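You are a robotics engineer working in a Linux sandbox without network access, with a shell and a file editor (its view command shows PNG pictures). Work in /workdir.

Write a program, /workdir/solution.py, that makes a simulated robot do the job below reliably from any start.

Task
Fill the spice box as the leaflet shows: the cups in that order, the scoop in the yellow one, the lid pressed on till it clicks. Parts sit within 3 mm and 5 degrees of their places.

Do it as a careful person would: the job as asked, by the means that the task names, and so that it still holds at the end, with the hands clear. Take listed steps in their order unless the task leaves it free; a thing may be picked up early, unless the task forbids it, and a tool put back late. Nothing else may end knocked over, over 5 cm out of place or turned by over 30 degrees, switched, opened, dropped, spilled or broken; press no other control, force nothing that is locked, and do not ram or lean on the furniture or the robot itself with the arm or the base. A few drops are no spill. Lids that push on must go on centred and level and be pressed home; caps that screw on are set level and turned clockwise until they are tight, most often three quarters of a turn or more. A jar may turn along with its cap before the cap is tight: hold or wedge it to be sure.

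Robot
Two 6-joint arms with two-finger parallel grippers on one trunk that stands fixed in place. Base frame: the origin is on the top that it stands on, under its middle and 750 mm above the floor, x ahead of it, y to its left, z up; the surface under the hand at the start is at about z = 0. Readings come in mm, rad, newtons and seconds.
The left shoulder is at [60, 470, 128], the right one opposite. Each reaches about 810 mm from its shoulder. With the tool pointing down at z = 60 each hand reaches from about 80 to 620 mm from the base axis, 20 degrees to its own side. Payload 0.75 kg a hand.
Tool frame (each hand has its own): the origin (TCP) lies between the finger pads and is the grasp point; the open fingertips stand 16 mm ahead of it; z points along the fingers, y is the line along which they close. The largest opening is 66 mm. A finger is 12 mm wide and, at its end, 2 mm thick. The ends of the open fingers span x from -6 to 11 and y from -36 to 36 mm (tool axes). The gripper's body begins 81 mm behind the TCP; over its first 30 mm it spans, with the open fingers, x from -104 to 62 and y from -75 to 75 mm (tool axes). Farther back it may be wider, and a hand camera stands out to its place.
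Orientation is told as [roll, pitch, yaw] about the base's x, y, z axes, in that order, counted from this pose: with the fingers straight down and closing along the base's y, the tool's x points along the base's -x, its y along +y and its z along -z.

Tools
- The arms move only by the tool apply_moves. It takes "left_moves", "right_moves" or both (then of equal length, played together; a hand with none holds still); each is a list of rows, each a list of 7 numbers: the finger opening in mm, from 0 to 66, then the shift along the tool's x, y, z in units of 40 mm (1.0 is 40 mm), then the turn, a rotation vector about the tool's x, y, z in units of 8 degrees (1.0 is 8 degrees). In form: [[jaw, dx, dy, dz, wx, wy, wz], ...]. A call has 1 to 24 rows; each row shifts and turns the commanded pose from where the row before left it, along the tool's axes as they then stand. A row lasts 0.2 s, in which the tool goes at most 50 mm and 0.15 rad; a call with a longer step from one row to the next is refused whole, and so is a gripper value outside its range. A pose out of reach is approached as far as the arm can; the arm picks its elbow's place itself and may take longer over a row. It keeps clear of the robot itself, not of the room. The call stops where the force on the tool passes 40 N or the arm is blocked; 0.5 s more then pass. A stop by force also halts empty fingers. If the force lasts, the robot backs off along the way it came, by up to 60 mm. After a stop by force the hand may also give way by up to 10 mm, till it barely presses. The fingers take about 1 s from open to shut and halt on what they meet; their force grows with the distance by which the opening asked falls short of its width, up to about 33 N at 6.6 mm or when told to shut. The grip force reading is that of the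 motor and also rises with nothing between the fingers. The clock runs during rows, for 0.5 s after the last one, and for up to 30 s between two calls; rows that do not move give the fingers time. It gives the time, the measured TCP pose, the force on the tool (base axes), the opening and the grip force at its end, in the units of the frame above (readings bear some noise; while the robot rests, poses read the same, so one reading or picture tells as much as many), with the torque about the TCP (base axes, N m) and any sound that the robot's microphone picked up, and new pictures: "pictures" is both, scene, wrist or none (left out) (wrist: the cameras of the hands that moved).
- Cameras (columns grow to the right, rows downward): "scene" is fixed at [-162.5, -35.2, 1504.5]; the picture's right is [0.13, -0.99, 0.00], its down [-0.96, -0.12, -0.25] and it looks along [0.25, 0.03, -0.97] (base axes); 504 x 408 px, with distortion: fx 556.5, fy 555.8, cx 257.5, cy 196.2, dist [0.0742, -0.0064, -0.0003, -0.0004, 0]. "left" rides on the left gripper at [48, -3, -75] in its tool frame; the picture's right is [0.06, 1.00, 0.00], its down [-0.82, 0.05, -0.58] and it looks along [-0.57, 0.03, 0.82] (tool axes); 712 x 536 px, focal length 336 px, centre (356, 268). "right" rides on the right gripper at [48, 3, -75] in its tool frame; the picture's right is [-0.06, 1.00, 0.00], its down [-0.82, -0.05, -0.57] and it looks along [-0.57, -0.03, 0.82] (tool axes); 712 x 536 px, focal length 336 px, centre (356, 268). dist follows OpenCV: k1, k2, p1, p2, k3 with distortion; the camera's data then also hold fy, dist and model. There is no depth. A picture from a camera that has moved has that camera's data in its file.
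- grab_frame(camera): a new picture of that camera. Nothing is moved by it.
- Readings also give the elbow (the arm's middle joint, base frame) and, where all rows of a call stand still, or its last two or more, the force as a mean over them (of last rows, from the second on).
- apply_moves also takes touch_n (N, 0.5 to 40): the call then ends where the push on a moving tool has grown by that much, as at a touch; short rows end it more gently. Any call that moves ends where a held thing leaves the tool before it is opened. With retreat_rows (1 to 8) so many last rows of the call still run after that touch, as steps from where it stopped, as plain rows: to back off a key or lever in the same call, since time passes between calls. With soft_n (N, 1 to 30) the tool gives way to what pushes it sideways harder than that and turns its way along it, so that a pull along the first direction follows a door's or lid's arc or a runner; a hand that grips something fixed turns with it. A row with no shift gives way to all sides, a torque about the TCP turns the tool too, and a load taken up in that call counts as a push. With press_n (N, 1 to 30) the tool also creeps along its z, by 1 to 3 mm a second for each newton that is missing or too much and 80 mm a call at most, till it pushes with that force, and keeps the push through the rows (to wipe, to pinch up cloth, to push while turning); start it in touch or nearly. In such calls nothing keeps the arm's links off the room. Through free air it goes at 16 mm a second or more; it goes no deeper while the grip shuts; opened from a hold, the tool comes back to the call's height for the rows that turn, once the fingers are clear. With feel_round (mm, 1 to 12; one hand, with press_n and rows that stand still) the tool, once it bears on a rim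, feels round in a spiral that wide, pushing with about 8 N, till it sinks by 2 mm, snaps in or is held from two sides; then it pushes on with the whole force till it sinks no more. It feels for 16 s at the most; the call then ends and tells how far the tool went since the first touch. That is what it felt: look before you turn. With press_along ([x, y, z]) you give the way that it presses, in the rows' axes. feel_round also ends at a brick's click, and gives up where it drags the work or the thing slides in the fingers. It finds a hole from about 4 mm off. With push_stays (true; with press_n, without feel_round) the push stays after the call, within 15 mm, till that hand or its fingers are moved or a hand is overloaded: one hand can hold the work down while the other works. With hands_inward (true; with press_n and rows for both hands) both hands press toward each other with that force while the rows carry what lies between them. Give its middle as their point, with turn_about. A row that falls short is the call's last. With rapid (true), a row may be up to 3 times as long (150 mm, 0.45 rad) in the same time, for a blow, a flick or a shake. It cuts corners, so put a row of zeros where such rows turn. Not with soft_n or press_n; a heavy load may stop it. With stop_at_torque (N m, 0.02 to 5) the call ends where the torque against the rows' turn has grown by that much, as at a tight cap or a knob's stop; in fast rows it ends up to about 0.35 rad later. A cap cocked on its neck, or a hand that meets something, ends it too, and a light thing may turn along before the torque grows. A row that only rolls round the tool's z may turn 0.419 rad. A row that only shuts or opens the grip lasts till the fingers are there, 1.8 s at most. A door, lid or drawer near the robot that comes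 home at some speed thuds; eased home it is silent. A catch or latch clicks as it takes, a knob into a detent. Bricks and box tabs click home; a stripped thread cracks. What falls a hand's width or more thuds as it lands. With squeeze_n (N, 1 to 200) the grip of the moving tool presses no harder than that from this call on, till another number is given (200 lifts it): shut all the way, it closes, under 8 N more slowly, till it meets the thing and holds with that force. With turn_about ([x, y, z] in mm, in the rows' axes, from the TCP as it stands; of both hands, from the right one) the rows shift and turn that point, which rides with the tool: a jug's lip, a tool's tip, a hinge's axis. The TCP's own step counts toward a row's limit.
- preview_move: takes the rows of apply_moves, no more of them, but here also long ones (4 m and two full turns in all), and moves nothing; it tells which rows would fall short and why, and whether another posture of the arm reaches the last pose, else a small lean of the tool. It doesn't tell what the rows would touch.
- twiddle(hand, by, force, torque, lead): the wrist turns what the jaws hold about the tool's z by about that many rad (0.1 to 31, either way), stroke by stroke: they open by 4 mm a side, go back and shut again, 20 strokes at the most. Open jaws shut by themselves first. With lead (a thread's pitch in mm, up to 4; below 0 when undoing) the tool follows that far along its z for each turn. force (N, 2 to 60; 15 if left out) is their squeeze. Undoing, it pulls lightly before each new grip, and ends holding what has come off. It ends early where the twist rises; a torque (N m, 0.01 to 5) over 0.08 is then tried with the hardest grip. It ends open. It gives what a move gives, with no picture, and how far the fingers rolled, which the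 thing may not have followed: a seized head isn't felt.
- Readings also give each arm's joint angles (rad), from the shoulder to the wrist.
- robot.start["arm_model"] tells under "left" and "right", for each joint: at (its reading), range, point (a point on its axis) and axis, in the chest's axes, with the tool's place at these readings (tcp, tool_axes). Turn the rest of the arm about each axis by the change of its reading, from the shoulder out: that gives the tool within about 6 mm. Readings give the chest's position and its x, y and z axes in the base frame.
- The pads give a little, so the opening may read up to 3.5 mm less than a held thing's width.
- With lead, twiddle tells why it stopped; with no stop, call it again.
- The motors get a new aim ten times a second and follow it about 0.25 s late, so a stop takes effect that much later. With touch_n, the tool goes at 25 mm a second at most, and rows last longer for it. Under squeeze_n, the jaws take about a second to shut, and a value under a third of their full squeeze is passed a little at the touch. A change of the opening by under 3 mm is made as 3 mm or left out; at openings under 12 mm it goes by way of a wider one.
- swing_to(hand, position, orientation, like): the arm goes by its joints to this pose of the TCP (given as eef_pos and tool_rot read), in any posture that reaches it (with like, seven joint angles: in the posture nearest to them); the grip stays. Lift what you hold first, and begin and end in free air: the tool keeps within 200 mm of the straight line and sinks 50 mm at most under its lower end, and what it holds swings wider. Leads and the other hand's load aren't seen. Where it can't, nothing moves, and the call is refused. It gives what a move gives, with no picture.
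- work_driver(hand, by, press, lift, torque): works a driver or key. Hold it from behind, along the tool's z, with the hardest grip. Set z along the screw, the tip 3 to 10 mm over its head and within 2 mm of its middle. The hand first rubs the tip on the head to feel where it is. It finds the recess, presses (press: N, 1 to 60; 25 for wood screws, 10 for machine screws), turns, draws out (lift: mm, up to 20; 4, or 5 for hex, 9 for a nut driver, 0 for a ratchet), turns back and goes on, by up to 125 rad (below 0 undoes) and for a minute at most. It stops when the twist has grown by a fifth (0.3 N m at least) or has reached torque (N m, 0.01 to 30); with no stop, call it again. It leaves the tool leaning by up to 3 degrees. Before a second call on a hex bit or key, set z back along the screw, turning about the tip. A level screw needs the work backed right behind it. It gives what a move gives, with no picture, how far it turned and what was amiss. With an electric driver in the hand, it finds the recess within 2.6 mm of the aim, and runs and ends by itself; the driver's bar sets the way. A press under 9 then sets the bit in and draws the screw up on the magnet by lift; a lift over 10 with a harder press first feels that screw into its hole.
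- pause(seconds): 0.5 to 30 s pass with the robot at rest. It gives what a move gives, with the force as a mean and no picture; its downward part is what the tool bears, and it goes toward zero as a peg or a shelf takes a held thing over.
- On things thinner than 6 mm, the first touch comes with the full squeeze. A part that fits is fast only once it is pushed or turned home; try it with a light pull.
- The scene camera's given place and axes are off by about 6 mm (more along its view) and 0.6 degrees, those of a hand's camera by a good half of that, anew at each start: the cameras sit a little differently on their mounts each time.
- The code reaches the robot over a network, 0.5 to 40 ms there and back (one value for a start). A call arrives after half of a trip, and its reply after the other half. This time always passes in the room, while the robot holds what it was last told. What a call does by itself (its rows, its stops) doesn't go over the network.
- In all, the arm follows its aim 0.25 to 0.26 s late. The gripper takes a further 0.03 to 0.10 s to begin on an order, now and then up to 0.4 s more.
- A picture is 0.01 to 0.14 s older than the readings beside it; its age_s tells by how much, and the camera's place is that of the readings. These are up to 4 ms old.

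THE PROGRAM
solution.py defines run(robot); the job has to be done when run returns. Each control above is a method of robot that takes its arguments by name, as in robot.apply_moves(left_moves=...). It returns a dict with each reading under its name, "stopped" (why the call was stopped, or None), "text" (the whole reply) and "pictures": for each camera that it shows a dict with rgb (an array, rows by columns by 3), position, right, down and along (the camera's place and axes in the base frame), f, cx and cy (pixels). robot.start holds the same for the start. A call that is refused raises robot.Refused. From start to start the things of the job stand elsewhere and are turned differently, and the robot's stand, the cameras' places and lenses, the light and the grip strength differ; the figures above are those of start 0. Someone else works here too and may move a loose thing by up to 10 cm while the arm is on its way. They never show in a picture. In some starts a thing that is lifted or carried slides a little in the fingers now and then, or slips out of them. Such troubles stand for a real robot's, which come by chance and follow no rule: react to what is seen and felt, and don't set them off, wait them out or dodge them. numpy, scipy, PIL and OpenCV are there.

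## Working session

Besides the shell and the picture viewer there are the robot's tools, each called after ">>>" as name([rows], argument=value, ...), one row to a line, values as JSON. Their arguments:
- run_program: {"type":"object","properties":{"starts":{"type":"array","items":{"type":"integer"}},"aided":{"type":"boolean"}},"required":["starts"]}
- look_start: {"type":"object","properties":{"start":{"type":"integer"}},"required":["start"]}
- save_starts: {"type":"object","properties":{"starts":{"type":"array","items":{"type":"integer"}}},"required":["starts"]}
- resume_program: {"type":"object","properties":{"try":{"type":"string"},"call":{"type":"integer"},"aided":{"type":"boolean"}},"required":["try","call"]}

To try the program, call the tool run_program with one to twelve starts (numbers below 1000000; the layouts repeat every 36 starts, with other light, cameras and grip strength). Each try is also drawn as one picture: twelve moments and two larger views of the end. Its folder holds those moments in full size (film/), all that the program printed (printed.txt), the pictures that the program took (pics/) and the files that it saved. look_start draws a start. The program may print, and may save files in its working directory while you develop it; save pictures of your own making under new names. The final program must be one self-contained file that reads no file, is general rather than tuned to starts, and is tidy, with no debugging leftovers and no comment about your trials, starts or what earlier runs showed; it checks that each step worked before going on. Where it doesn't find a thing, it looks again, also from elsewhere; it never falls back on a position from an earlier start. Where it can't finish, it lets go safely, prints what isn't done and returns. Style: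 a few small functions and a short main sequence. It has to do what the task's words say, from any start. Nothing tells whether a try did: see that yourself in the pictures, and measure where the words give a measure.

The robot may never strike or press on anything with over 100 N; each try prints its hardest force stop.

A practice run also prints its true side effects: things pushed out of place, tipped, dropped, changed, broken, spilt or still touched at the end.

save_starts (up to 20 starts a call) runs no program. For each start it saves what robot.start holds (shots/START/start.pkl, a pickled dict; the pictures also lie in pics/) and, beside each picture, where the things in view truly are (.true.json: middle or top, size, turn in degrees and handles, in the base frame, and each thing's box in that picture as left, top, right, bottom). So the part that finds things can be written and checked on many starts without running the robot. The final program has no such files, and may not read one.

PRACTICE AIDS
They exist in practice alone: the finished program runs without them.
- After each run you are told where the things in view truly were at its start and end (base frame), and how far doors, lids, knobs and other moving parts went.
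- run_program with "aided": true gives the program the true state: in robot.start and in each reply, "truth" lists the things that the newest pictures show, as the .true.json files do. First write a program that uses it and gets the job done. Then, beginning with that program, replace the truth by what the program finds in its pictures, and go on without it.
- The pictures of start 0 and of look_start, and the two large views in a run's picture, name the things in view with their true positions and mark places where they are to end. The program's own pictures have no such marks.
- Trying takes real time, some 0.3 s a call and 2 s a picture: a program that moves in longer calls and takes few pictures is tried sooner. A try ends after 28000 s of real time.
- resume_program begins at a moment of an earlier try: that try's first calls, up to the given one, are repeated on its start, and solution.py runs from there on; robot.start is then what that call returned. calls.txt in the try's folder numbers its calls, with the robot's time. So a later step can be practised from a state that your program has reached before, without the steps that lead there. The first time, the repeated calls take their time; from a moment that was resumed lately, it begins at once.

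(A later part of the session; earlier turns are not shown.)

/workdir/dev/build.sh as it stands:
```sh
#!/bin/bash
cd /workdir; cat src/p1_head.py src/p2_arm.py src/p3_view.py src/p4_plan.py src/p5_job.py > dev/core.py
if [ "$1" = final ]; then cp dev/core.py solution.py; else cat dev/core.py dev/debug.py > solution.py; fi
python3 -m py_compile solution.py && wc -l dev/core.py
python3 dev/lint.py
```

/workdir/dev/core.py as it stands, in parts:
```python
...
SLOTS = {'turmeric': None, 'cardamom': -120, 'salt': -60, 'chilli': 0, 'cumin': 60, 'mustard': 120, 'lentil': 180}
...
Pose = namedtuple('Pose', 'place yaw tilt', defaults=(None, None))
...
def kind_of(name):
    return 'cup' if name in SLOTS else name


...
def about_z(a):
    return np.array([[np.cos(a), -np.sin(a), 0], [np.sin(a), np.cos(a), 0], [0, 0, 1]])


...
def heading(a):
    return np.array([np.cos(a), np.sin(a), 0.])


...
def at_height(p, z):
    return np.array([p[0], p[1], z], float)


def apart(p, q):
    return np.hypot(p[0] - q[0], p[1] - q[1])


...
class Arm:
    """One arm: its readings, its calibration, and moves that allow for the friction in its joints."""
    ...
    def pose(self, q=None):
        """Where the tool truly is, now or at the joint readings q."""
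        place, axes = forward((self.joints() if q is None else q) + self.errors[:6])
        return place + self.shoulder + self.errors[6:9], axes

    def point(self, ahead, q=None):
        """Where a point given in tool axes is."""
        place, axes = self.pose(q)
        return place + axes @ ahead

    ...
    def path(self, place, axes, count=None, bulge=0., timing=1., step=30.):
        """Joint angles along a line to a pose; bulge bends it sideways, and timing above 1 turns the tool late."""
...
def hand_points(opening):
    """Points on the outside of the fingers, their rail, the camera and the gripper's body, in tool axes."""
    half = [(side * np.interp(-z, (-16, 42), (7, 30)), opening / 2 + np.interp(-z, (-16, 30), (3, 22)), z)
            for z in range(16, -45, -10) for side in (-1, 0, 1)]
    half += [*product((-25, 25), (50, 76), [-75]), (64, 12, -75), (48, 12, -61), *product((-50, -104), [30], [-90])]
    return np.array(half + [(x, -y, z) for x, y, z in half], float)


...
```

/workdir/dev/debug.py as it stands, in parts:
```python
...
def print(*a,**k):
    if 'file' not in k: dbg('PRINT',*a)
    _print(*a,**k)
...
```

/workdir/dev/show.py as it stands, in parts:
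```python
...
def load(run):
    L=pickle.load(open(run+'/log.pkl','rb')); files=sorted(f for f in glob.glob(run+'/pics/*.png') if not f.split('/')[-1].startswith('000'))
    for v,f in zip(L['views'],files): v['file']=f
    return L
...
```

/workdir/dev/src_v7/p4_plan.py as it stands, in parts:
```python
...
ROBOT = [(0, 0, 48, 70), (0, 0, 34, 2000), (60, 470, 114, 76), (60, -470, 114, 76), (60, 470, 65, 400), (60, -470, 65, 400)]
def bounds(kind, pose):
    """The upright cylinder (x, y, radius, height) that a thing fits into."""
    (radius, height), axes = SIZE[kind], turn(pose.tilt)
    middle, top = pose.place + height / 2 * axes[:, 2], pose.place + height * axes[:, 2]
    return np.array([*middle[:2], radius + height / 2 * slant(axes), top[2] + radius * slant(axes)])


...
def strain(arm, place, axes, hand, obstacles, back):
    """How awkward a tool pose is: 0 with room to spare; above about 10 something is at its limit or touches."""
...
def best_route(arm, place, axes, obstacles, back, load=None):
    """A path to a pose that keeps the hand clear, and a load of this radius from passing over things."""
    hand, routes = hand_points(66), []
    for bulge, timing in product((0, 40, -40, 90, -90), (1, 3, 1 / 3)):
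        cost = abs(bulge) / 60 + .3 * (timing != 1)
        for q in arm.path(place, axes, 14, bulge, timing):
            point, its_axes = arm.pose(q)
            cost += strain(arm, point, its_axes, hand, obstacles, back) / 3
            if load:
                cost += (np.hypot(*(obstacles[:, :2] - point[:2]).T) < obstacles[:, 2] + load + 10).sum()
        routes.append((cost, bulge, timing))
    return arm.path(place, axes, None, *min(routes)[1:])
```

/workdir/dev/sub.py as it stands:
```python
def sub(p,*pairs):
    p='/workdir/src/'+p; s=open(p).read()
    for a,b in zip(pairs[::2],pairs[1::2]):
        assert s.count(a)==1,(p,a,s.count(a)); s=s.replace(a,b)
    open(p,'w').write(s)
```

View /workdir/runs/031_start143/film.png

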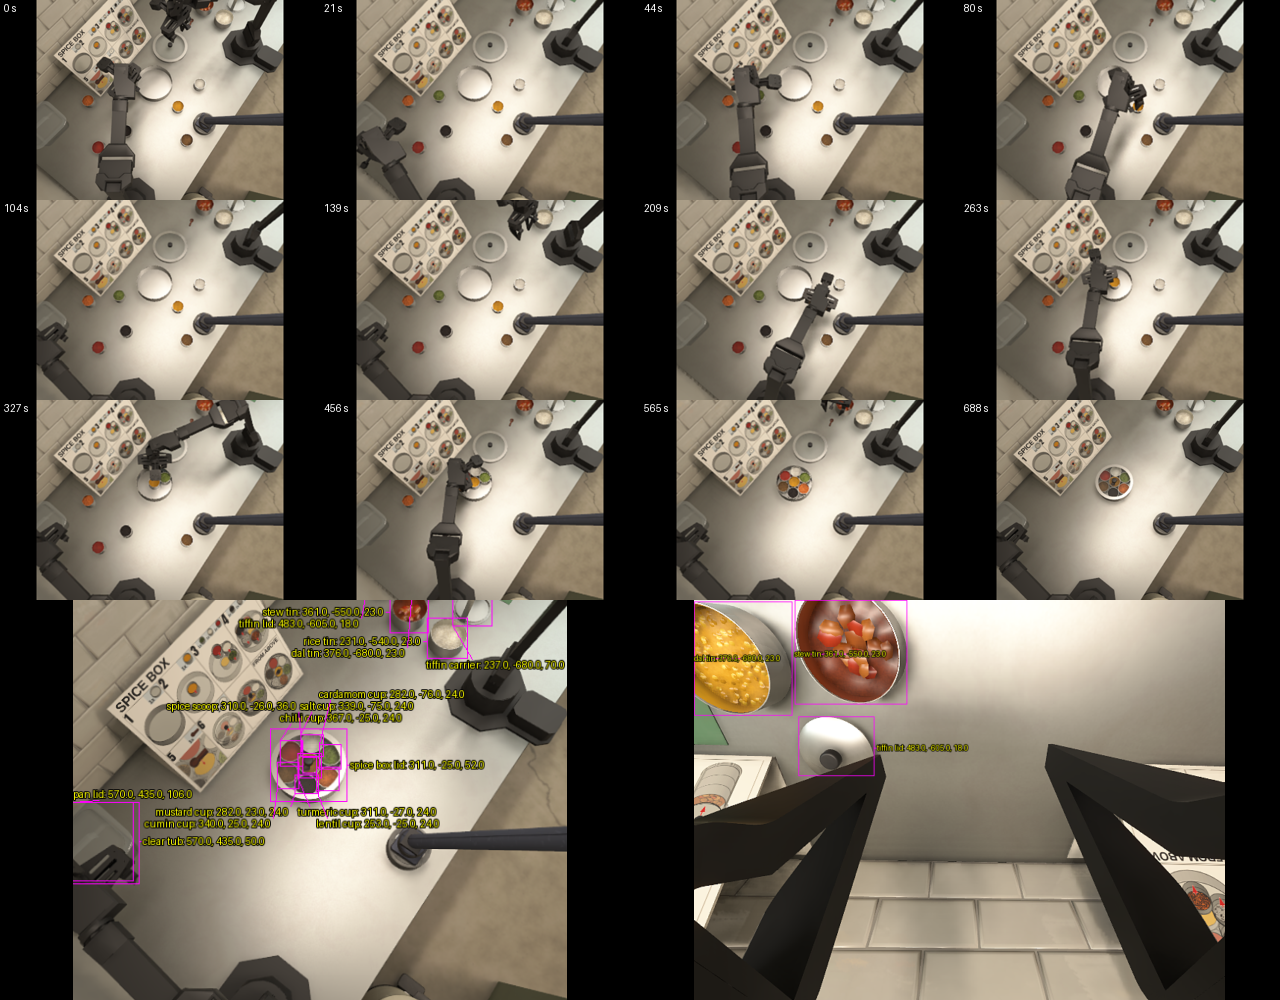

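```bash
cd /workdir; cat > dev/k5.py <<'EOF'
import sys,glob,pickle,types; sys.path.insert(0,'/workdir/dev')
from g1 import *
R=[]
for run in sorted(x for r in sys.argv[1:] for x in glob.glob('/workdir/runs/%s*'%r)):
    L=pickle.load(open(run+'/log.pkl','rb')); arms={n:Arm(types.SimpleNamespace(start=L['start']),n) for n in('left','right')}
    for v in L['views']: arms[v['arm']].errors=v['errors']
    for n,a,ins,sure,w,path,*_ in L['moves']:
        if len(path)<10: continue
        T=[v['truth'] for v in L['views'] if v['n']<=n and 'box leaflet' in v['truth']]
        if not T: continue
        c=np.array(T[-1]['box leaflet']['centre']); ax=about_z(np.radians(T[-1]['box leaflet']['yaw']+90)); best=(1e9,)
        r=0 if w is None else 28 if w>50 else 92.5 if w>20 and w<26 else 23
        for q in path:
            p,axes=arms[a].pose(q); pts=p+hand_points(66 if w is None else w)@axes.T
            if r: pts=np.vstack([pts,at_height(p,66)+r*np.array([heading(x) for x in np.linspace(0,6.28,24)])])
            l=(pts-at_height(c,0))@ax; gap=np.max([(-96.5+.577*l[:,2]-l[:,0])*.866,np.abs(l[:,1])-210,l[:,2]-265],0)
            best=min(best,(gap.min(),tuple(p.round()),tuple(pts[gap.argmin()].round())))
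        R.append((best[0],run[-12:],n,w,c,best[1],best[2],arms[a].pose(path[0])[0].round(),arms[a].pose(path[-1])[0].round()))
for r in sorted(R,key=lambda r:r[0])[:14]: print('%.0f'%r[0],*[np.array(x) if isinstance(x,tuple) else x for x in r[1:]])
EOF
python3 dev/k5.py 031 027 026 025_start91
```

```text
-15 027_start118 262 54.5 [539.  76. 133.] [465. 193. 107.] [493. 193.  66.] [412. 331. 106.] [339.  23. 109.]
-12 /025_start91 417 22.9 [541.  42. 133.] [ 398. -170.  101.] [ 487. -145.   66.] [ 428. -381.  100.] [307. -24. 102.]
17 031_start143 320 None [584. -25. 133.] [515. 238. 110.] [522. 202.  94.] [282.  30. 107.] [515. 238. 110.]
19 031_start143 333 54.4 [584. -25. 133.] [514. 238. 107.] [526. 204. 101.] [514. 238. 107.] [252. -23. 110.]
19 027_start108 382 23.1 [554. -11. 133.] [ 358. -228.  102.] [ 450. -228.   66.] [ 388. -368.  101.] [314. -24. 103.]
20 031_start144 398 23.0 [554. -10. 133.] [ 357. -228.  103.] [ 450. -228.   66.] [ 388. -368.  104.] [313. -25. 103.]
23 031_start135 399 23.0 [575. -19. 133.] [ 403. -293.  102.] [ 482. -245.   66.] [ 426. -360.  101.] [312. -23. 103.]
23 031_start133 290 None [584. -25. 133.] [510. 259. 110.] [543. 207. 143.] [339.  30. 111.] [528. 284. 110.]
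28 031_start133 306 54.4 [584. -25. 133.] [469. 225. 111.] [493. 211.  66.] [528. 285. 110.] [277.  30. 112.]
28 027_start119 394 23.0 [584.  75. 133.] [ 433. -231.  102.] [ 497. -163.   66.] [ 470. -270.  101.] [312.  70. 103.]
31 031_start140 274 None [584. 175. 133.] [523. 290. 188.] [554. 312. 176.] [523. 290. 188.] [402. 375. 110.]
31 031_start140 270 None [584. 175. 133.] [524. 290. 190.] [554. 312. 177.] [406. 374. 110.] [524. 290. 190.]
37 031_start140 286 54.5 [584. 175. 133.] [455. 278. 110.] [483. 278.  66.] [403. 373. 109.] [339. 230. 110.]
38 /026_start85 217 54.3 [584. -25. 133.] [454. 113. 111.] [482. 113.  66.] [357. 258. 110.] [373. -23. 112.]
```

```bash
cd /workdir; cat > /tmp/e3.py <<'EOF'
import sys; sys.path.insert(0,'/workdir/dev')
from sub import sub
sub('p4_plan.py','''    """A path to a pose that keeps the hand clear, and a load of this radius from passing over things."""''',
'''    """A path to a pose that keeps the hand clear, and a load of this radius away from the leaflet and from over things."""''',
'''            cost += strain(arm, point, its_axes, hand, obstacles, back) / 3
''','''            cost += strain(arm, point, its_axes, hand, obstacles, back) / 3 + max(point[0] + (load or 36) - back - 30, 0) / 12
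''')
EOF
python3 /tmp/e3.py; dev/build.sh; cat > dev/k6.py <<'EOF'
import sys,glob,pickle,types; sys.path.insert(0,'/workdir/dev')
from g1 import *
for run,n0,name in(('027_start118',262,'cumin'),('025_start91',417,'lid'),('031_start143',333,'lentil'),('031_start133',306,'mustard'),('031_start135',399,'lid'),('031_start140',286,'cumin'),('026_start85',217,None)):
    L=pickle.load(open('/workdir/runs/'+run+'/log.pkl','rb')); arms={n:Arm(types.SimpleNamespace(start=L['start']),n) for n in('left','right')}
    for v in L['views']: arms[v['arm']].errors=v['errors']
    k=[m[0] for m in L['moves']].index(n0); n,a,ins,sure,w,path,*_=L['moves'][k]; arm=arms[a]; q0=L['moves'][k-1][-1]; arm.joints=lambda:q0
    T=[v['truth'] for v in L['views'] if v['n']<=n][-1]; here=arm.pose()[0]
    obs=np.array(ROBOT+[bounds(kind_of(p),Pose(at_height(T[p]['centre'],0))) for p in [*SLOTS,'box','lid','scoop'] if apart(T[p]['centre'],here)>25 and (p=='box' or apart(T[p]['centre'],T['box']['centre'])>80)],float)
    new=best_route(arm,*arm.pose(path[-1]),obs,T['box']['centre'][0]+110,92.5 if name=='lid' else 28)
    print(run,name,'old mid',arm.pose(path[len(path)//2])[0].round(),'new mid',arm.pose(new[len(new)//2])[0].round(),'ends',here.round(),arm.pose(path[-1])[0].round())
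EOF
python3 dev/k6.py; timeout 250 python3 dev/mock.py 10 2 0.1 2>&1 | tail -2
```

```text
1258 dev/core.py
027_start118 cumin old mid [459. 146. 108.] new mid [285. 187. 108.] ends [411. 333. 106.] [339.  23. 109.]
025_start91 lid old mid [ 398. -170.  101.] new mid [ 277. -211.  101.] ends [ 428. -382.  100.] [307. -24. 102.]
031_start143 lentil old mid [310. 161. 109.] new mid [310. 161. 109.] ends [515. 238. 107.] [252. -23. 110.]
031_start133 mustard old mid [396. 151. 111.] new mid [332. 214. 111.] ends [528. 286. 110.] [277.  30. 112.]
031_start135 lid old mid [ 366. -182.  102.] new mid [ 281. -211.  102.] ends [ 427. -361.  101.] [312. -23. 103.]
031_start140 cumin old mid [447. 260. 110.] new mid [329. 308. 110.] ends [400. 377. 109.] [339. 230. 110.]
026_start85 None old mid [454. 113. 111.] new mid [404.  97. 111.] ends [355. 260. 110.] [373. -23. 112.]
mock 10 t 490 worst 1.6
```

```bash
cd /workdir; cp -r src dev/src_v8; dev/build.sh final; grep -nE "print\(|open\(|pickle|truth|debug|trial|TODO" solution.py; awk 'length>130' solution.py | wc -l; grep -nE "#" solution.py | cut -c1-170; md5sum solution.py
```

```text
1258 dev/core.py
1202:                print(f'{name}: {trouble}')
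1217:                print(f'withdrawing: {trouble}')
1257:        print(f'Stopped: {reason}. Not done: {", ".join(to_do)}.')
0
17:# The leaflet: the cups in their order, each with its bearing (degrees) from the box's middle.
21:SEAT = {'cup': 4., 'scoop': 31., 'lid': 34.}      # height of a part's foot in the filled box
23:# Circular edges of each kind of thing, as (radius, half width, height above its foot). Tins are only to be kept clear of.
26:SIZE = {'cup': (28., 40.), 'box': (89., 46.), 'lid': (92.5, 36.), 'scoop': (23., 10.), 'tin': (48., 46.)}      # radius, height
28:# Colour of each spice against the steel top: log red/green, log green/blue, log brightness.
32:# The place of a part's foot. The yaw is None where any way round will do.
33:# The tilt, a rotation vector, is None for a part that stands as it should on the table or in the box.
53:# ---------------------------------------------------------------- geometry
121:# ---------------------------------------------------------------- arms
123:STIFFNESS = np.array([450, 450, 220, 60, 60, 60])      # of the joints, in N m per rad
143:        self.aim, self.aim_sure = self.joints(), False      # the joints' command
144:        self.way = np.zeros(6)                              # which way each joint was last sent
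290:# ---------------------------------------------------------------- pictures
292:# Outline of one finger as the hand camera sees it (tool axes, y from the pad).
614:# ---------------------------------------------------------------- calibration
616:# What each of an arm's errors is expected to be within: joint zeros, base shift, camera shift, camera turn.
650:# ---------------------------------------------------------------- planning
655:# For each kind of grasp ('body' is round a cup's middle, 'rim' inside it, 'ends' along the scoop): the opening on the
656:# way there and on the part, the height of the fingertips above the part's foot, and the squeeze in N.
661:CARRY_HEIGHT = 66.      # of a carried part's foot
662:# The table, and the camera mast and the arms' bases, as upright cylinders (x, y, radius, height).
703:    behind = (points[:, 0] - .577 * points[:, 2]).max() - max(back, place[0] - 10)      # toward the leaning leaflet
717:        if pose.tilt is not None:      # the fingers have to come down on either side of it
768:# ---------------------------------------------------------------- the job
770:# Survey poses of an arm, in degrees and mm: its bearing inward, the wrist's reach, the camera's bearing, the lean.
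803:        self.at_work = set(self.arms)      # arms that are away from their rest
804:        self.loose = {}                    # poses of the box and of the parts outside it
805:        self.seated = {}                   # poses of the parts in the box, from its middle
806:        self.lost = {'box', *PARTS}        # what has to be looked for
807:        self.in_hand = None                # the name, the plan and the foot (tool axes) of the part last gone for
808:        self.tins = []                     # places of the tins that share the table
809:        self.setbacks = Counter()          # how often each grasp has failed on each part
810:        self.back = np.inf                 # the x that the hands keep in front of; the leaflet stands behind it
812:    # -- getting about
846:    # -- finding things
980:    # -- places in the box
1004:    # -- handling
1034:        if plan.grasp.kind == 'rim':      # as far toward the cup's slot as there is room inside it
1073:        if arm.read('force')[2] > 10:      # the fingertips rest on the table
6b1b8360dabd92eefd2287b7bde2daae  solution.py
```

>>> run_program(starts=[216,253,290,327,364,401,438,475,512,549,586,623])

```text
start 216: the program ran to its end; ended at 666 s after 425 calls; force stops 0; side effects: none; picture: runs/032_start216/film.png
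truly, at the start (base frame, mm): turmeric cup middle [239.0, -189.0, 20.0], turned -5.0 degrees; chilli cup middle [130.0, 255.0, 20.0], turned -85.0 degrees; salt cup middle [225.0, -363.0, 20.0], turned -143.0 degrees; cardamom cup middle [327.0, 161.0, 20.0], turned 152.0 degrees; lentil cup middle [150.0, 114.0, 20.0], turned 103.0 degrees; mustard cup middle [294.0, 253.0, 20.0], turned 111.0 degrees; cumin cup middle [141.0, -95.0, 20.0], turned -70.0 degrees; spice scoop middle [394.0, -174.0, 5.0], turned 7.0 degrees; spice box lid middle [388.0, -371.0, 18.0], turned -6.0 degrees; pan lid middle [570.0, 435.0, 106.0], turned -94.0 degrees; clear tub middle [570.0, 435.0, 50.0], turned -94.0 degrees; stew tin middle [361.0, -550.0, 23.0], turned -90.0 degrees; rice tin middle [231.0, -540.0, 23.0], turned -90.0 degrees; tiffin lid middle [483.0, -605.0, 18.0], turned -90.0 degrees; dal tin middle [376.0, -680.0, 23.0], turned -90.0 degrees; tiffin carrier middle [237.0, -680.0, 70.0], turned -90.0 degrees
truly, at the end (base frame, mm): turmeric cup middle [309.0, -26.0, 24.0], turned -5.0 degrees; chilli cup middle [367.0, -27.0, 24.0], turned 179.0 degrees; salt cup middle [338.0, -76.0, 24.0], turned -44.0 degrees; cardamom cup middle [280.0, -77.0, 24.0], turned -93.0 degrees; lentil cup middle [251.0, -27.0, 24.0], turned 178.0 degrees; mustard cup middle [281.0, 24.0, 24.0], turned 105.0 degrees; cumin cup middle [337.0, 23.0, 24.0], turned 133.0 degrees; spice scoop middle [309.0, -26.0, 36.0], turned -90.0 degrees; spice box lid middle [309.0, -26.0, 52.0], turned 24.0 degrees; pan lid middle [570.0, 435.0, 106.0], turned -94.0 degrees; stew tin middle [361.0, -550.0, 23.0], turned -90.0 degrees; clear tub middle [570.0, 435.0, 50.0], turned -94.0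 degrees; rice tin middle [231.0, -540.0, 23.0], turned -90.0 degrees; tiffin lid middle [483.0, -605.0, 18.0], turned -90.0 degrees; dal tin middle [376.0, -680.0, 23.0], turned -90.0 degrees; tiffin carrier middle [237.0, -680.0, 70.0], turned -90.0 degrees

start 253: the program ran to its end; ended at 689 s after 446 calls; force stops 0; side effects: none; picture: runs/032_start253/film.png
truly, at the start (base frame, mm): turmeric cup middle [96.0, -241.0, 20.0], turned -155.0 degrees; chilli cup middle [148.0, 317.0, 20.0], turned 1.0 degrees; salt cup middle [372.0, -365.0, 20.0], turned 90.0 degrees; cardamom cup middle [132.0, 183.0, 20.0], turned 6.0 degrees; lentil cup middle [414.0, 173.0, 20.0], turned 117.0 degrees; mustard cup middle [372.0, 393.0, 20.0], turned 96.0 degrees; cumin cup middle [230.0, 422.0, 20.0], turned 95.0 degrees; spice scoop middle [205.0, -295.0, 5.0], turned 169.0 degrees; spice box lid middle [359.0, -205.0, 18.0], turned -102.0 degrees; spice box middle [310.0, 25.0, 23.0], turned -90.0 degrees; spice box leaflet middle [584.0, 25.0, 133.0], turned -90.0 degrees; rice tin middle [231.0, -490.0, 23.0], turned -90.0 degrees; stew tin middle [361.0, -500.0, 23.0], turned -90.0 degrees; pan lid middle [570.0, 485.0, 106.0], turned -94.0 degrees
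truly, at the end (base frame, mm): turmeric cup middle [312.0, 24.0, 24.0], turned 176.0 degrees; chilli cup middle [368.0, 24.0, 24.0], turned -127.0 degrees; salt cup middle [339.0, -26.0, 24.0], turned -157.0 degrees; cardamom cup middle [281.0, -25.0, 24.0], turned 150.0 degrees; lentil cup middle [252.0, 23.0, 24.0], turned -78.0 degrees; mustard cup middle [280.0, 74.0, 24.0], turned 58.0 degrees; cumin cup middle [339.0, 73.0, 24.0], turned -1.0 degrees; spice scoop middle [311.0, 25.0, 36.0], turned -91.0 degrees; spice box lid middle [310.0, 24.0, 52.0], turned -86.0 degrees; pan lid middle [570.0, 485.0, 106.0], turned -94.0 degrees; stew tin middle [361.0, -500.0, 23.0], turned -90.0 degrees; clear tub middle [570.0, 485.0, 50.0], turned -94.0 degrees; tiffin lid middle [483.0, -555.0, 18.0], turned -90.0 degrees; rice tin middle [231.0, -490.0, 23.0], turned -90.0 degrees; dal tin middle [376.0, -630.0, 23.0], turned -90.0 degrees; tiffin carrier middle [237.0, -630.0, 70.0], turned -90.0 degrees

start 290: the program ran to its end; ended at 647 s after 417 calls; force stops 0; side effects: none; picture: runs/032_start290/film.png
truly, at the start (base frame, mm): turmeric cup middle [146.0, 79.0, 20.0], turned -169.0 degrees; chilli cup middle [31.0, 259.0, 20.0], turned 179.0 degrees; salt cup middle [83.0, -258.0, 20.0], turned 42.0 degrees; cardamom cup middle [154.0, -56.0, 20.0], turned 115.0 degrees; lentil cup middle [124.0, 182.0, 20.0], turned -121.0 degrees; mustard cup middle [295.0, 223.0, 20.0], turned -33.0 degrees; cumin cup middle [406.0, 361.0, 20.0], turned -152.0 degrees; spice scoop middle [89.0, -140.0, 5.0], turned 2.0 degrees; spice box lid middle [360.0, -187.0, 18.0], turned -93.0 degrees; spice box middle [310.0, 25.0, 23.0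], turned -90.0 degrees; spice box leaflet middle [584.0, 25.0, 133.0], turned -90.0 degrees; pan lid middle [570.0, 485.0, 106.0], turned -94.0 degrees
truly, at the end (base frame, mm): turmeric cup middle [311.0, 24.0, 24.0], turned -155.0 degrees; chilli cup middle [368.0, 24.0, 24.0], turned 100.0 degrees; salt cup middle [339.0, -26.0, 24.0], turned 80.0 degrees; cardamom cup middle [280.0, -26.0, 24.0], turned 109.0 degrees; lentil cup middle [252.0, 24.0, 24.0], turned -45.0 degrees; mustard cup middle [282.0, 72.0, 24.0], turned -39.0 degrees; cumin cup middle [339.0, 74.0, 24.0], turned 142.0 degrees; spice scoop middle [310.0, 24.0, 36.0], turned -90.0 degrees; spice box lid middle [310.0, 24.0, 52.0], turned -78.0 degrees; pan lid middle [570.0, 485.0, 106.0], turned -94.0 degrees; stew tin middle [361.0, -500.0, 23.0], turned -90.0 degrees; clear tub middle [570.0, 485.0, 50.0], turned -94.0 degrees; tiffin lid middle [483.0, -555.0, 18.0], turned -90.0 degrees; rice tin middle [231.0, -490.0, 23.0], turned -90.0 degrees; dal tin middle [376.0, -630.0, 23.0], turned -90.0 degrees

start 327: the program ran to its end; ended at 691 s after 433 calls; force stops 0; side effects: none; picture: runs/032_start327/film.png
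truly, at the start (base frame, mm): turmeric cup middle [32.0, -303.0, 20.0], turned 89.0 degrees; chilli cup middle [138.0, 27.0, 20.0], turned 16.0 degrees; salt cup middle [281.0, -173.0, 20.0], turned -70.0 degrees; cardamom cup middle [412.0, 219.0, 20.0], turned -4.0 degrees; lentil cup middle [390.0, 354.0, 20.0], turned 137.0 degrees; mustard cup middle [90.0, 173.0, 20.0], turned 66.0 degrees; cumin cup middle [259.0, 124.0, 20.0], turned 79.0 degrees; spice scoop middle [144.0, -156.0, 5.0], turned -167.0 degrees; spice box lid middle [384.0, -371.0, 18.0], turned -88.0 degrees; spice box middle [311.0, -25.0, 23.0], turned -90.0 degrees; spice box leaflet middle [584.0, -25.0, 133.0], turned -90.0 degrees; rice tin middle [231.0, -540.0, 23.0], turned -90.0 degrees; stew tin middle [361.0, -550.0, 23.0], turned -90.0 degrees
truly, at the end (base frame, mm): turmeric cup middle [310.0, -27.0, 24.0], turned 116.0 degrees; chilli cup middle [367.0, -25.0, 24.0], turned 128.0 degrees; salt cup middle [339.0, -76.0, 24.0], turned 0.0 degrees; cardamom cup middle [282.0, -75.0, 24.0], turned -146.0 degrees; lentil cup middle [252.0, -26.0, 24.0], turned 152.0 degrees; mustard cup middle [281.0, 23.0, 24.0], turned 106.0 degrees; cumin cup middle [338.0, 24.0, 24.0], turned 29.0 degrees; spice scoop middle [310.0, -25.0, 36.0], turned -91.0 degrees; spice box lid middle [310.0, -26.0, 52.0], turned -43.0 degrees; pan lid middle [570.0, 435.0, 106.0], turned -94.0 degrees; stew tin middle [361.0, -550.0, 23.0], turned -90.0 degrees; clear tub middle [570.0, 435.0, 50.0], turned -94.0 degrees; rice tin middle [231.0, -540.0, 23.0], turned -90.0 degrees; tiffin lid middle [483.0, -605.0, 18.0], turned -90.0 degrees; dal tin middle [376.0, -680.0, 23.0], turned -90.0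 degrees; tiffin carrier middle [237.0, -680.0, 70.0], turned -90.0 degrees

start 364: the program ran to its end; ended at 720 s after 464 calls; force stops 0; side effects: none; picture: runs/032_start364/film.png
truly, at the start (base frame, mm): turmeric cup middle [106.0, -270.0, 20.0], turned -143.0 degrees; chilli cup middle [226.0, 248.0, 20.0], turned 149.0 degrees; salt cup middle [211.0, -199.0, 20.0], turned 64.0 degrees; cardamom cup middle [351.0, 270.0, 20.0], turned -12.0 degrees; lentil cup middle [403.0, 155.0, 20.0], turned -108.0 degrees; mustard cup middle [112.0, 53.0, 20.0], turned -36.0 degrees; cumin cup middle [290.0, 121.0, 20.0], turned -111.0 degrees; spice scoop middle [241.0, -399.0, 5.0], turned 66.0 degrees; spice box lid middle [386.0, -260.0, 18.0], turned -90.0 degrees; spice box middle [311.0, -25.0, 23.0], turned -90.0 degrees; spice box leaflet middle [584.0, -25.0, 133.0], turned -90.0 degrees; stew tin middle [361.0, -550.0, 23.0], turned -90.0 degrees; rice tin middle [231.0, -540.0, 23.0], turned -90.0 degrees; tiffin lid middle [483.0, -605.0, 18.0], turned -90.0 degrees
truly, at the end (base frame, mm): turmeric cup middle [312.0, -24.0, 24.0], turned -98.0 degrees; chilli cup middle [368.0, -24.0, 24.0], turned 38.0 degrees; salt cup middle [341.0, -73.0, 24.0], turned 133.0 degrees; cardamom cup middle [283.0, -74.0, 24.0], turned 101.0 degrees; lentil cup middle [254.0, -24.0, 24.0], turned -63.0 degrees; mustard cup middle [282.0, 25.0, 24.0], turned -87.0 degrees; cumin cup middle [340.0, 27.0, 24.0], turned -162.0 degrees; spice scoop middle [312.0, -24.0, 36.0], turned -90.0 degrees; spice box lid middle [311.0, -24.0, 52.0], turned -60.0 degrees; pan lid middle [570.0, 435.0, 106.0], turned -94.0 degrees; stew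 tin middle [361.0, -550.0, 23.0], turned -90.0 degrees; clear tub middle [570.0, 435.0, 50.0], turned -94.0 degrees; rice tin middle [231.0, -540.0, 23.0], turned -90.0 degrees; tiffin lid middle [483.0, -605.0, 18.0], turned -90.0 degrees; dal tin middle [376.0, -680.0, 23.0], turned -90.0 degrees; tiffin carrier middle [237.0, -680.0, 70.0], turned -90.0 degrees

start 401: the program ran to its end; ended at 663 s after 442 calls; force stops 0; side effects: none; picture: runs/032_start401/film.png
truly, at the start (base frame, mm): turmeric cup middle [292.0, 143.0, 20.0], turned 77.0 degrees; chilli cup middle [188.0, 292.0, 20.0], turned -130.0 degrees; salt cup middle [49.0, -324.0, 20.0], turned 24.0 degrees; cardamom cup middle [197.0, 155.0, 20.0], turned -175.0 degrees; lentil cup middle [394.0, 140.0, 20.0], turned 154.0 degrees; mustard cup middle [161.0, 74.0, 20.0], turned 105.0 degrees; cumin cup middle [433.0, 248.0, 20.0], turned 54.0 degrees; spice scoop middle [211.0, -173.0, 5.0], turned -102.0 degrees; spice box lid middle [365.0, -283.0, 18.0], turned -88.0 degrees; spice box middle [310.0, -25.0, 23.0], turned -90.0 degrees; spice box leaflet middle [584.0, -25.0, 133.0], turned -90.0 degrees; pan lid middle [570.0, 435.0, 106.0], turned -94.0 degrees
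truly, at the end (base frame, mm): turmeric cup middle [309.0, -27.0, 24.0], turned 62.0 degrees; chilli cup middle [367.0, -26.0, 24.0], turned 105.0 degrees; salt cup middle [339.0, -76.0, 24.0], turned 63.0 degrees; cardamom cup middle [282.0, -77.0, 24.0], turned -16.0 degrees; lentil cup middle [251.0, -27.0, 24.0], turned -159.0 degrees; mustard cup middle [281.0, 23.0, 24.0], turned 130.0 degrees; cumin cup middle [338.0, 24.0, 24.0], turned 121.0 degrees; spice scoop middle [310.0, -28.0, 36.0], turned -90.0 degrees; spice box lid middle [310.0, -27.0, 52.0], turned -59.0 degrees; pan lid middle [570.0, 435.0, 106.0], turned -94.0 degrees; stew tin middle [361.0, -550.0, 23.0], turned -90.0 degrees; clear tub middle [570.0, 435.0, 50.0], turned -94.0 degrees; rice tin middle [231.0, -540.0, 23.0], turned -90.0 degrees; tiffin lid middle [483.0, -605.0, 18.0], turned -90.0 degrees; dal tin middle [376.0, -680.0, 23.0], turned -90.0 degrees; tiffin carrier middle [237.0, -680.0, 70.0], turned -90.0 degrees

start 438: the program ran to its end; ended at 759 s after 499 calls; force stops 0; side effects: none; picture: runs/032_start438/film.png
truly, at the start (base frame, mm): turmeric cup middle [370.0, -330.0, 20.0], turned -178.0 degrees; chilli cup middle [101.0, 197.0, 20.0], turned -168.0 degrees; salt cup middle [160.0, -101.0, 20.0], turned -7.0 degrees; cardamom cup middle [175.0, 372.0, 20.0], turned -92.0 degrees; lentil cup middle [320.0, 250.0, 20.0], turned 125.0 degrees; mustard cup middle [397.0, 404.0, 20.0], turned 37.0 degrees; cumin cup middle [84.0, 88.0, 20.0], turned -84.0 degrees; spice scoop middle [172.0, -323.0, 5.0], turned 105.0 degrees; spice box lid middle [385.0, -160.0, 18.0], turned -90.0 degrees; spice box middle [310.0, 75.0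, 23.0], turned -90.0 degrees; spice box leaflet middle [584.0, 75.0, 133.0], turned -90.0 degrees; stew tin middle [361.0, -450.0, 23.0], turned -90.0 degrees; rice tin middle [231.0, -440.0, 23.0], turned -90.0 degrees; tiffin lid middle [483.0, -505.0, 18.0], turned -90.0 degrees; dal tin middle [376.0, -580.0, 23.0], turned -90.0 degrees
truly, at the end (base frame, mm): turmeric cup middle [310.0, 73.0, 24.0], turned -44.0 degrees; chilli cup middle [367.0, 73.0, 24.0], turned 97.0 degrees; salt cup middle [339.0, 22.0, 24.0], turned -133.0 degrees; cardamom cup middle [280.0, 22.0, 24.0], turned 25.0 degrees; lentil cup middle [252.0, 73.0, 24.0], turned 172.0 degrees; mustard cup middle [282.0, 123.0, 24.0], turned -17.0 degrees; cumin cup middle [338.0, 122.0, 24.0], turned -104.0 degrees; spice scoop middle [309.0, 73.0, 36.0], turned -90.0 degrees; spice box lid middle [310.0, 72.0, 52.0], turned 134.0 degrees; stew tin middle [361.0, -450.0, 23.0], turned -90.0 degrees; pan lid middle [570.0, 535.0, 106.0], turned -94.0 degrees; tiffin lid middle [483.0, -505.0, 18.0], turned -90.0 degrees; dal tin middle [376.0, -580.0, 23.0], turned -90.0 degrees; rice tin middle [231.0, -440.0, 23.0], turned -90.0 degrees; clear tub middle [570.0, 535.0, 50.0], turned -94.0 degrees; tiffin carrier middle [237.0, -580.0, 70.0], turned -90.0 degrees

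start 475: the program ran to its end; ended at 639 s after 419 calls; force stops 0; side effects: none; picture: runs/032_start475/film.png
truly, at the start (base frame, mm): turmeric cup middle [115.0, -197.0, 20.0], turned -109.0 degrees; chilli cup middle [137.0, 12.0, 20.0], turned 110.0 degrees; salt cup middle [179.0, -327.0, 20.0], turned 128.0 degrees; cardamom cup middle [115.0, 121.0, 20.0], turned -37.0 degrees; lentil cup middle [331.0, 148.0, 20.0], turned -172.0 degrees; mustard cup middle [154.0, 292.0, 20.0], turned -30.0 degrees; cumin cup middle [327.0, 338.0, 20.0], turned 116.0 degrees; spice scoop middle [272.0, -443.0, 5.0], turned -132.0 degrees; spice box lid middle [357.0, -236.0, 18.0], turned -92.0 degrees; spice box middle [311.0, -25.0, 23.0], turned -90.0 degrees; spice box leaflet middle [586.0, 28.0, 133.0], turned -90.0 degrees; pan lid middle [570.0, 435.0, 106.0], turned -94.0 degrees; clear tub middle [570.0, 435.0, 50.0], turned -94.0 degrees; rice tin middle [231.0, -540.0, 23.0], turned -90.0 degrees; stew tin middle [361.0, -550.0, 23.0], turned -90.0 degrees
truly, at the end (base frame, mm): turmeric cup middle [309.0, -25.0, 24.0], turned -123.0 degrees; chilli cup middle [366.0, -25.0, 24.0], turned -136.0 degrees; salt cup middle [338.0, -76.0, 24.0], turned -119.0 degrees; cardamom cup middle [281.0, -76.0, 24.0], turned 108.0 degrees; lentil cup middle [252.0, -25.0, 24.0], turned -127.0 degrees; mustard cup middle [280.0, 24.0, 24.0], turned 157.0 degrees; cumin cup middle [338.0, 24.0, 24.0], turned 35.0 degrees; spice scoop middle [310.0, -26.0, 36.0], turned -90.0 degrees; spice box lid middle [309.0, -25.0, 52.0], turned -62.0 degrees; pan lid middle [570.0, 435.0, 106.0], turned -94.0 degrees; stew tin middle [361.0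, -550.0, 23.0], turned -90.0 degrees; clear tub middle [570.0, 435.0, 50.0], turned -94.0 degrees; rice tin middle [231.0, -540.0, 23.0], turned -90.0 degrees; tiffin lid middle [483.0, -605.0, 18.0], turned -90.0 degrees; dal tin middle [376.0, -680.0, 23.0], turned -90.0 degrees

start 512: the program ran to its end; ended at 787 s after 477 calls; force stops 0; side effects: none; picture: runs/032_start512/film.png
truly, at the start (base frame, mm): turmeric cup middle [102.0, -331.0, 20.0], turned -67.0 degrees; chilli cup middle [384.0, 256.0, 20.0], turned -27.0 degrees; salt cup middle [368.0, -438.0, 20.0], turned 101.0 degrees; cardamom cup middle [338.0, 146.0, 20.0], turned -119.0 degrees; lentil cup middle [96.0, 310.0, 20.0], turned -131.0 degrees; mustard cup middle [204.0, 254.0, 20.0], turned -81.0 degrees; cumin cup middle [130.0, 43.0, 20.0], turned 150.0 degrees; spice scoop middle [182.0, -403.0, 5.0], turned 78.0 degrees; spice box lid middle [363.0, -249.0, 18.0], turned -95.0 degrees; spice box middle [310.0, -25.0, 23.0], turned -90.0 degrees; stew tin middle [361.0, -550.0, 23.0], turned -90.0 degrees; rice tin middle [231.0, -540.0, 23.0], turned -90.0 degrees; spice box leaflet middle [584.0, -25.0, 133.0], turned -90.0 degrees; tiffin lid middle [483.0, -605.0, 18.0], turned -90.0 degrees; tiffin carrier middle [237.0, -680.0, 70.0], turned -90.0 degrees; dal tin middle [376.0, -680.0, 23.0], turned -90.0 degrees
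truly, at the end (base frame, mm): turmeric cup middle [310.0, -26.0, 24.0], turned -125.0 degrees; chilli cup middle [366.0, -26.0, 24.0], turned -123.0 degrees; salt cup middle [338.0, -75.0, 24.0], turned -175.0 degrees; cardamom cup middle [280.0, -76.0, 24.0], turned -5.0 degrees; lentil cup middle [252.0, -26.0, 24.0], turned -56.0 degrees; mustard cup middle [281.0, 23.0, 24.0], turned -71.0 degrees; cumin cup middle [340.0, 24.0, 24.0], turned 115.0 degrees; spice scoop middle [310.0, -26.0, 36.0], turned -90.0 degrees; spice box lid middle [310.0, -26.0, 52.0], turned -66.0 degrees; pan lid middle [570.0, 435.0, 106.0], turned -94.0 degrees; stew tin middle [361.0, -550.0, 23.0], turned -90.0 degrees; clear tub middle [570.0, 435.0, 50.0], turned -94.0 degrees; rice tin middle [231.0, -540.0, 23.0], turned -90.0 degrees; tiffin lid middle [483.0, -605.0, 18.0], turned -90.0 degrees; dal tin middle [376.0, -680.0, 23.0], turned -90.0 degrees; tiffin carrier middle [237.0, -680.0, 70.0], turned -90.0 degrees
scoop: the arm does not get there
scoop: the arm does not get there
scoop: the arm does not get there

start 549: the program ran to its end; ended at 681 s after 433 calls; force stops 0; side effects: none; picture: runs/032_start549/film.png
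truly, at the start (base frame, mm): turmeric cup middle [137.0, -33.0, 20.0], turned 47.0 degrees; chilli cup middle [434.0, 146.0, 20.0], turned 102.0 degrees; salt cup middle [176.0, -301.0, 20.0], turned 77.0 degrees; cardamom cup middle [324.0, 133.0, 20.0], turned 55.0 degrees; lentil cup middle [442.0, 8.0, 20.0], turned -94.0 degrees; mustard cup middle [279.0, 293.0, 20.0], turned -149.0 degrees; cumin cup middle [209.0, 136.0, 20.0], turned -99.0 degrees; spice scoop middle [78.0, -298.0, 5.0], turned 90.0 degrees; spice box lid middle [352.0, -261.0, 18.0], turned -164.0 degrees; spice box middle [310.0, -25.0, 23.0], turned -90.0 degrees; spice box leaflet middle [584.0, -25.0, 133.0], turned -90.0 degrees; stew tin middle [361.0, -550.0, 23.0], turned -90.0 degrees; rice tin middle [231.0, -540.0, 23.0], turned -90.0 degrees
truly, at the end (base frame, mm): turmeric cup middle [310.0, -26.0, 24.0], turned 60.0 degrees; chilli cup middle [368.0, -26.0, 24.0], turned 112.0 degrees; salt cup middle [339.0, -76.0, 24.0], turned 146.0 degrees; cardamom cup middle [281.0, -76.0, 24.0], turned -162.0 degrees; lentil cup middle [253.0, -26.0, 24.0], turned 71.0 degrees; mustard cup middle [282.0, 23.0, 24.0], turned -171.0 degrees; cumin cup middle [340.0, 23.0, 24.0], turned -150.0 degrees; spice scoop middle [310.0, -26.0, 36.0], turned -90.0 degrees; spice box lid middle [310.0, -26.0, 52.0], turned -133.0 degrees; pan lid middle [570.0, 435.0, 106.0], turned -94.0 degrees; stew tin middle [361.0, -550.0, 23.0], turned -90.0 degrees; clear tub middle [570.0, 435.0, 50.0], turned -94.0 degrees; rice tin middle [231.0, -540.0, 23.0], turned -90.0 degrees; tiffin lid middle [483.0, -605.0, 18.0], turned -90.0 degrees; dal tin middle [376.0, -680.0, 23.0], turned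 -90.0 degrees; tiffin carrier middle [237.0, -680.0, 70.0], turned -90.0 degrees

start 586: the program ran to its end; ended at 636 s after 408 calls; force stops 0; side effects: none; picture: runs/032_start586/film.png
truly, at the start (base frame, mm): turmeric cup middle [82.0, -168.0, 20.0], turned -121.0 degrees; chilli cup middle [245.0, 257.0, 20.0], turned -19.0 degrees; salt cup middle [153.0, -47.0, 20.0], turned 64.0 degrees; cardamom cup middle [265.0, 172.0, 20.0], turned -78.0 degrees; lentil cup middle [369.0, 165.0, 20.0], turned -143.0 degrees; mustard cup middle [124.0, 64.0, 20.0], turned 80.0 degrees; cumin cup middle [410.0, 334.0, 20.0], turned -1.0 degrees; spice scoop middle [130.0, -262.0, 5.0], turned -9.0 degrees; spice box lid middle [347.0, -276.0, 18.0], turned -89.0 degrees; spice box middle [310.0, -25.0, 23.0], turned -90.0 degrees; spice box leaflet middle [539.0, 76.0, 133.0], turned -88.0 degrees; stew tin middle [361.0, -550.0, 23.0], turned -90.0 degrees; pan lid middle [570.0, 435.0, 106.0], turned -94.0 degrees; rice tin middle [231.0, -540.0, 23.0], turned -90.0 degrees; clear tub middle [570.0, 435.0, 50.0], turned -94.0 degrees
truly, at the end (base frame, mm): turmeric cup middle [310.0, -25.0, 24.0], turned -150.0 degrees; chilli cup middle [367.0, -25.0, 24.0], turned -145.0 degrees; salt cup middle [340.0, -75.0, 24.0], turned 103.0 degrees; cardamom cup middle [282.0, -75.0, 24.0], turned 37.0 degrees; lentil cup middle [252.0, -26.0, 24.0], turned -47.0 degrees; mustard cup middle [282.0, 23.0, 24.0], turned 104.0 degrees; cumin cup middle [338.0, 24.0, 24.0], turned 37.0 degrees; spice scoop middle [309.0, -24.0, 36.0], turned -89.0 degrees; spice box lid middle [310.0, -26.0, 52.0], turned -74.0 degrees; pan lid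 middle [570.0, 435.0, 106.0], turned -94.0 degrees; stew tin middle [361.0, -550.0, 23.0], turned -90.0 degrees; clear tub middle [570.0, 435.0, 50.0], turned -94.0 degrees; rice tin middle [231.0, -540.0, 23.0], turned -90.0 degrees; tiffin lid middle [483.0, -605.0, 18.0], turned -90.0 degrees; dal tin middle [376.0, -680.0, 23.0], turned -90.0 degrees; tiffin carrier middle [237.0, -680.0, 70.0], turned -90.0 degrees

start 623: the program ran to its end; ended at 701 s after 448 calls; force stops 0; side effects: none; picture: runs/032_start623/film.png
truly, at the start (base frame, mm): turmeric cup middle [43.0, -247.0, 20.0], turned 54.0 degrees; chilli cup middle [256.0, 316.0, 20.0], turned 23.0 degrees; salt cup middle [108.0, -66.0, 20.0], turned -170.0 degrees; cardamom cup middle [120.0, 73.0, 20.0], turned 114.0 degrees; lentil cup middle [308.0, 472.0, 20.0], turned 66.0 degrees; mustard cup middle [152.0, 294.0, 20.0], turned 67.0 degrees; cumin cup middle [406.0, 332.0, 20.0], turned 56.0 degrees; spice scoop middle [422.0, -99.0, 5.0], turned 22.0 degrees; spice box lid middle [384.0, -256.0, 18.0], turned 180.0 degrees; spice box middle [310.0, 75.0, 23.0], turned -90.0 degrees; spice box leaflet middle [584.0, 75.0, 133.0], turned -90.0 degrees
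truly, at the end (base frame, mm): turmeric cup middle [305.0, 71.0, 24.0], turned -96.0 degrees; chilli cup middle [361.0, 72.0, 24.0], turned -104.0 degrees; salt cup middle [334.0, 22.0, 24.0], turned -146.0 degrees; cardamom cup middle [275.0, 21.0, 24.0], turned 108.0 degrees; lentil cup middle [248.0, 71.0, 24.0], turned 66.0 degrees; mustard cup middle [275.0, 120.0, 24.0], turned 75.0 degrees; cumin cup middle [331.0, 122.0, 24.0], turned 95.0 degrees; spice scoop middle [304.0, 71.0, 36.0], turned -89.0 degrees; spice box lid middle [304.0, 71.0, 52.0], turned 29.0 degrees; stew tin middle [361.0, -450.0, 23.0], turned -90.0 degrees; pan lid middle [570.0, 535.0, 106.0], turned -94.0 degrees; tiffin lid middle [483.0, -505.0, 18.0], turned -90.0 degrees; dal tin middle [376.0, -580.0, 23.0], turned -90.0 degrees; rice tin middle [231.0, -440.0, 23.0], turned -90.0 degrees; clear tub middle [570.0, 535.0, 50.0], turned -94.0 degrees; tiffin carrier middle [237.0, -580.0, 70.0], turned -90.0 degrees
```

```bash
cd /workdir; ls runs/032_start623; cat > dev/measure.py <<'EOF'
import numpy as np
S=dict(turm=(0,0),chil=(57.25,0),salt=(28.6,-49.6),card=(-28.6,-49.6),lent=(-57.25,0),must=(-28.6,49.6),cumi=(28.6,49.6),scoop=(0,0))
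def report(E):
    for s,(v,yaw) in E.items():
        p=np.array(v,float).reshape(-1,2); d=np.hypot(*(p[:8]-p[8]-list(S.values())).T)
        print(s,'worst %.1f mm (%s)'%(d.max(),list(S)[d.argmax()]),'scoop %d deg off'%abs(yaw+90))
if __name__=='__main__': report({
216:([309,-26,367,-27,338,-76,280,-77,251,-27,281,24,337,23,309,-26,309,-26],-90),
253:([312,24,368,24,339,-26,281,-25,252,23,280,74,339,73,311,25,310,24],-91),
290:([311,24,368,24,339,-26,280,-26,252,24,282,72,339,74,310,24,310,24],-90),
327:([310,-27,367,-25,339,-76,282,-75,252,-26,281,23,338,24,310,-25,310,-26],-91),
364:([312,-24,368,-24,341,-73,283,-74,254,-24,282,25,340,27,312,-24,311,-24],-90),
401:([309,-27,367,-26,339,-76,282,-77,251,-27,281,23,338,24,310,-28,310,-27],-90),
438:([310,73,367,73,339,22,280,22,252,73,282,123,338,122,309,73,310,72],-90),
475:([309,-25,366,-25,338,-76,281,-76,252,-25,280,24,338,24,310,-26,309,-25],-90),
512:([310,-26,366,-26,338,-75,280,-76,252,-26,281,23,340,24,310,-26,310,-26],-90),
549:([310,-26,368,-26,339,-76,281,-76,253,-26,282,23,340,23,310,-26,310,-26],-90),
586:([310,-25,367,-25,340,-75,282,-75,252,-26,282,23,338,24,309,-24,310,-26],-89),
623:([305,71,361,72,334,22,275,21,248,71,275,120,331,122,304,71,304,71],-89)})
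EOF
python3 dev/measure.py; tail -14 runs/032_start623/calls.txt | cut -c1-260; cat runs/032_start512/printed.txt; grep -n -i "reach" runs/032_start512/calls.txt | cut -c1-300 | head
```

```text
calls.txt
film
film.png
pics
printed.txt
solution.py
216 worst 1.5 mm (card) scoop 0 deg off
253 worst 2.0 mm (turm) scoop 1 deg off
290 worst 1.7 mm (must) scoop 0 deg off
327 worst 1.0 mm (chil) scoop 1 deg off
364 worst 1.5 mm (salt) scoop 0 deg off
401 worst 1.8 mm (lent) scoop 0 deg off
438 worst 1.5 mm (must) scoop 0 deg off
475 worst 1.5 mm (card) scoop 0 deg off
512 worst 1.5 mm (card) scoop 0 deg off
549 worst 1.5 mm (cumi) scoop 0 deg off
586 worst 2.2 mm (scoop) scoop 1 deg off
623 worst 2.1 mm (cumi) scoop 1 deg off
435 679.8 s grab_frame
436 681.0 s apply_moves
437 682.1 s apply_moves
438 683.2 s apply_moves
439 684.5 s apply_moves
440 685.8 s apply_moves
441 687.1 s apply_moves
442 688.4 s apply_moves
443 689.7 s apply_moves
444 690.6 s apply_moves
445 692.3 s apply_moves
446 693.8 s apply_moves
447 699.2 s apply_moves
448 700.7 s apply_moves
scoop: the arm does not get there
scoop: the arm does not get there
scoop: the arm does not get there
```

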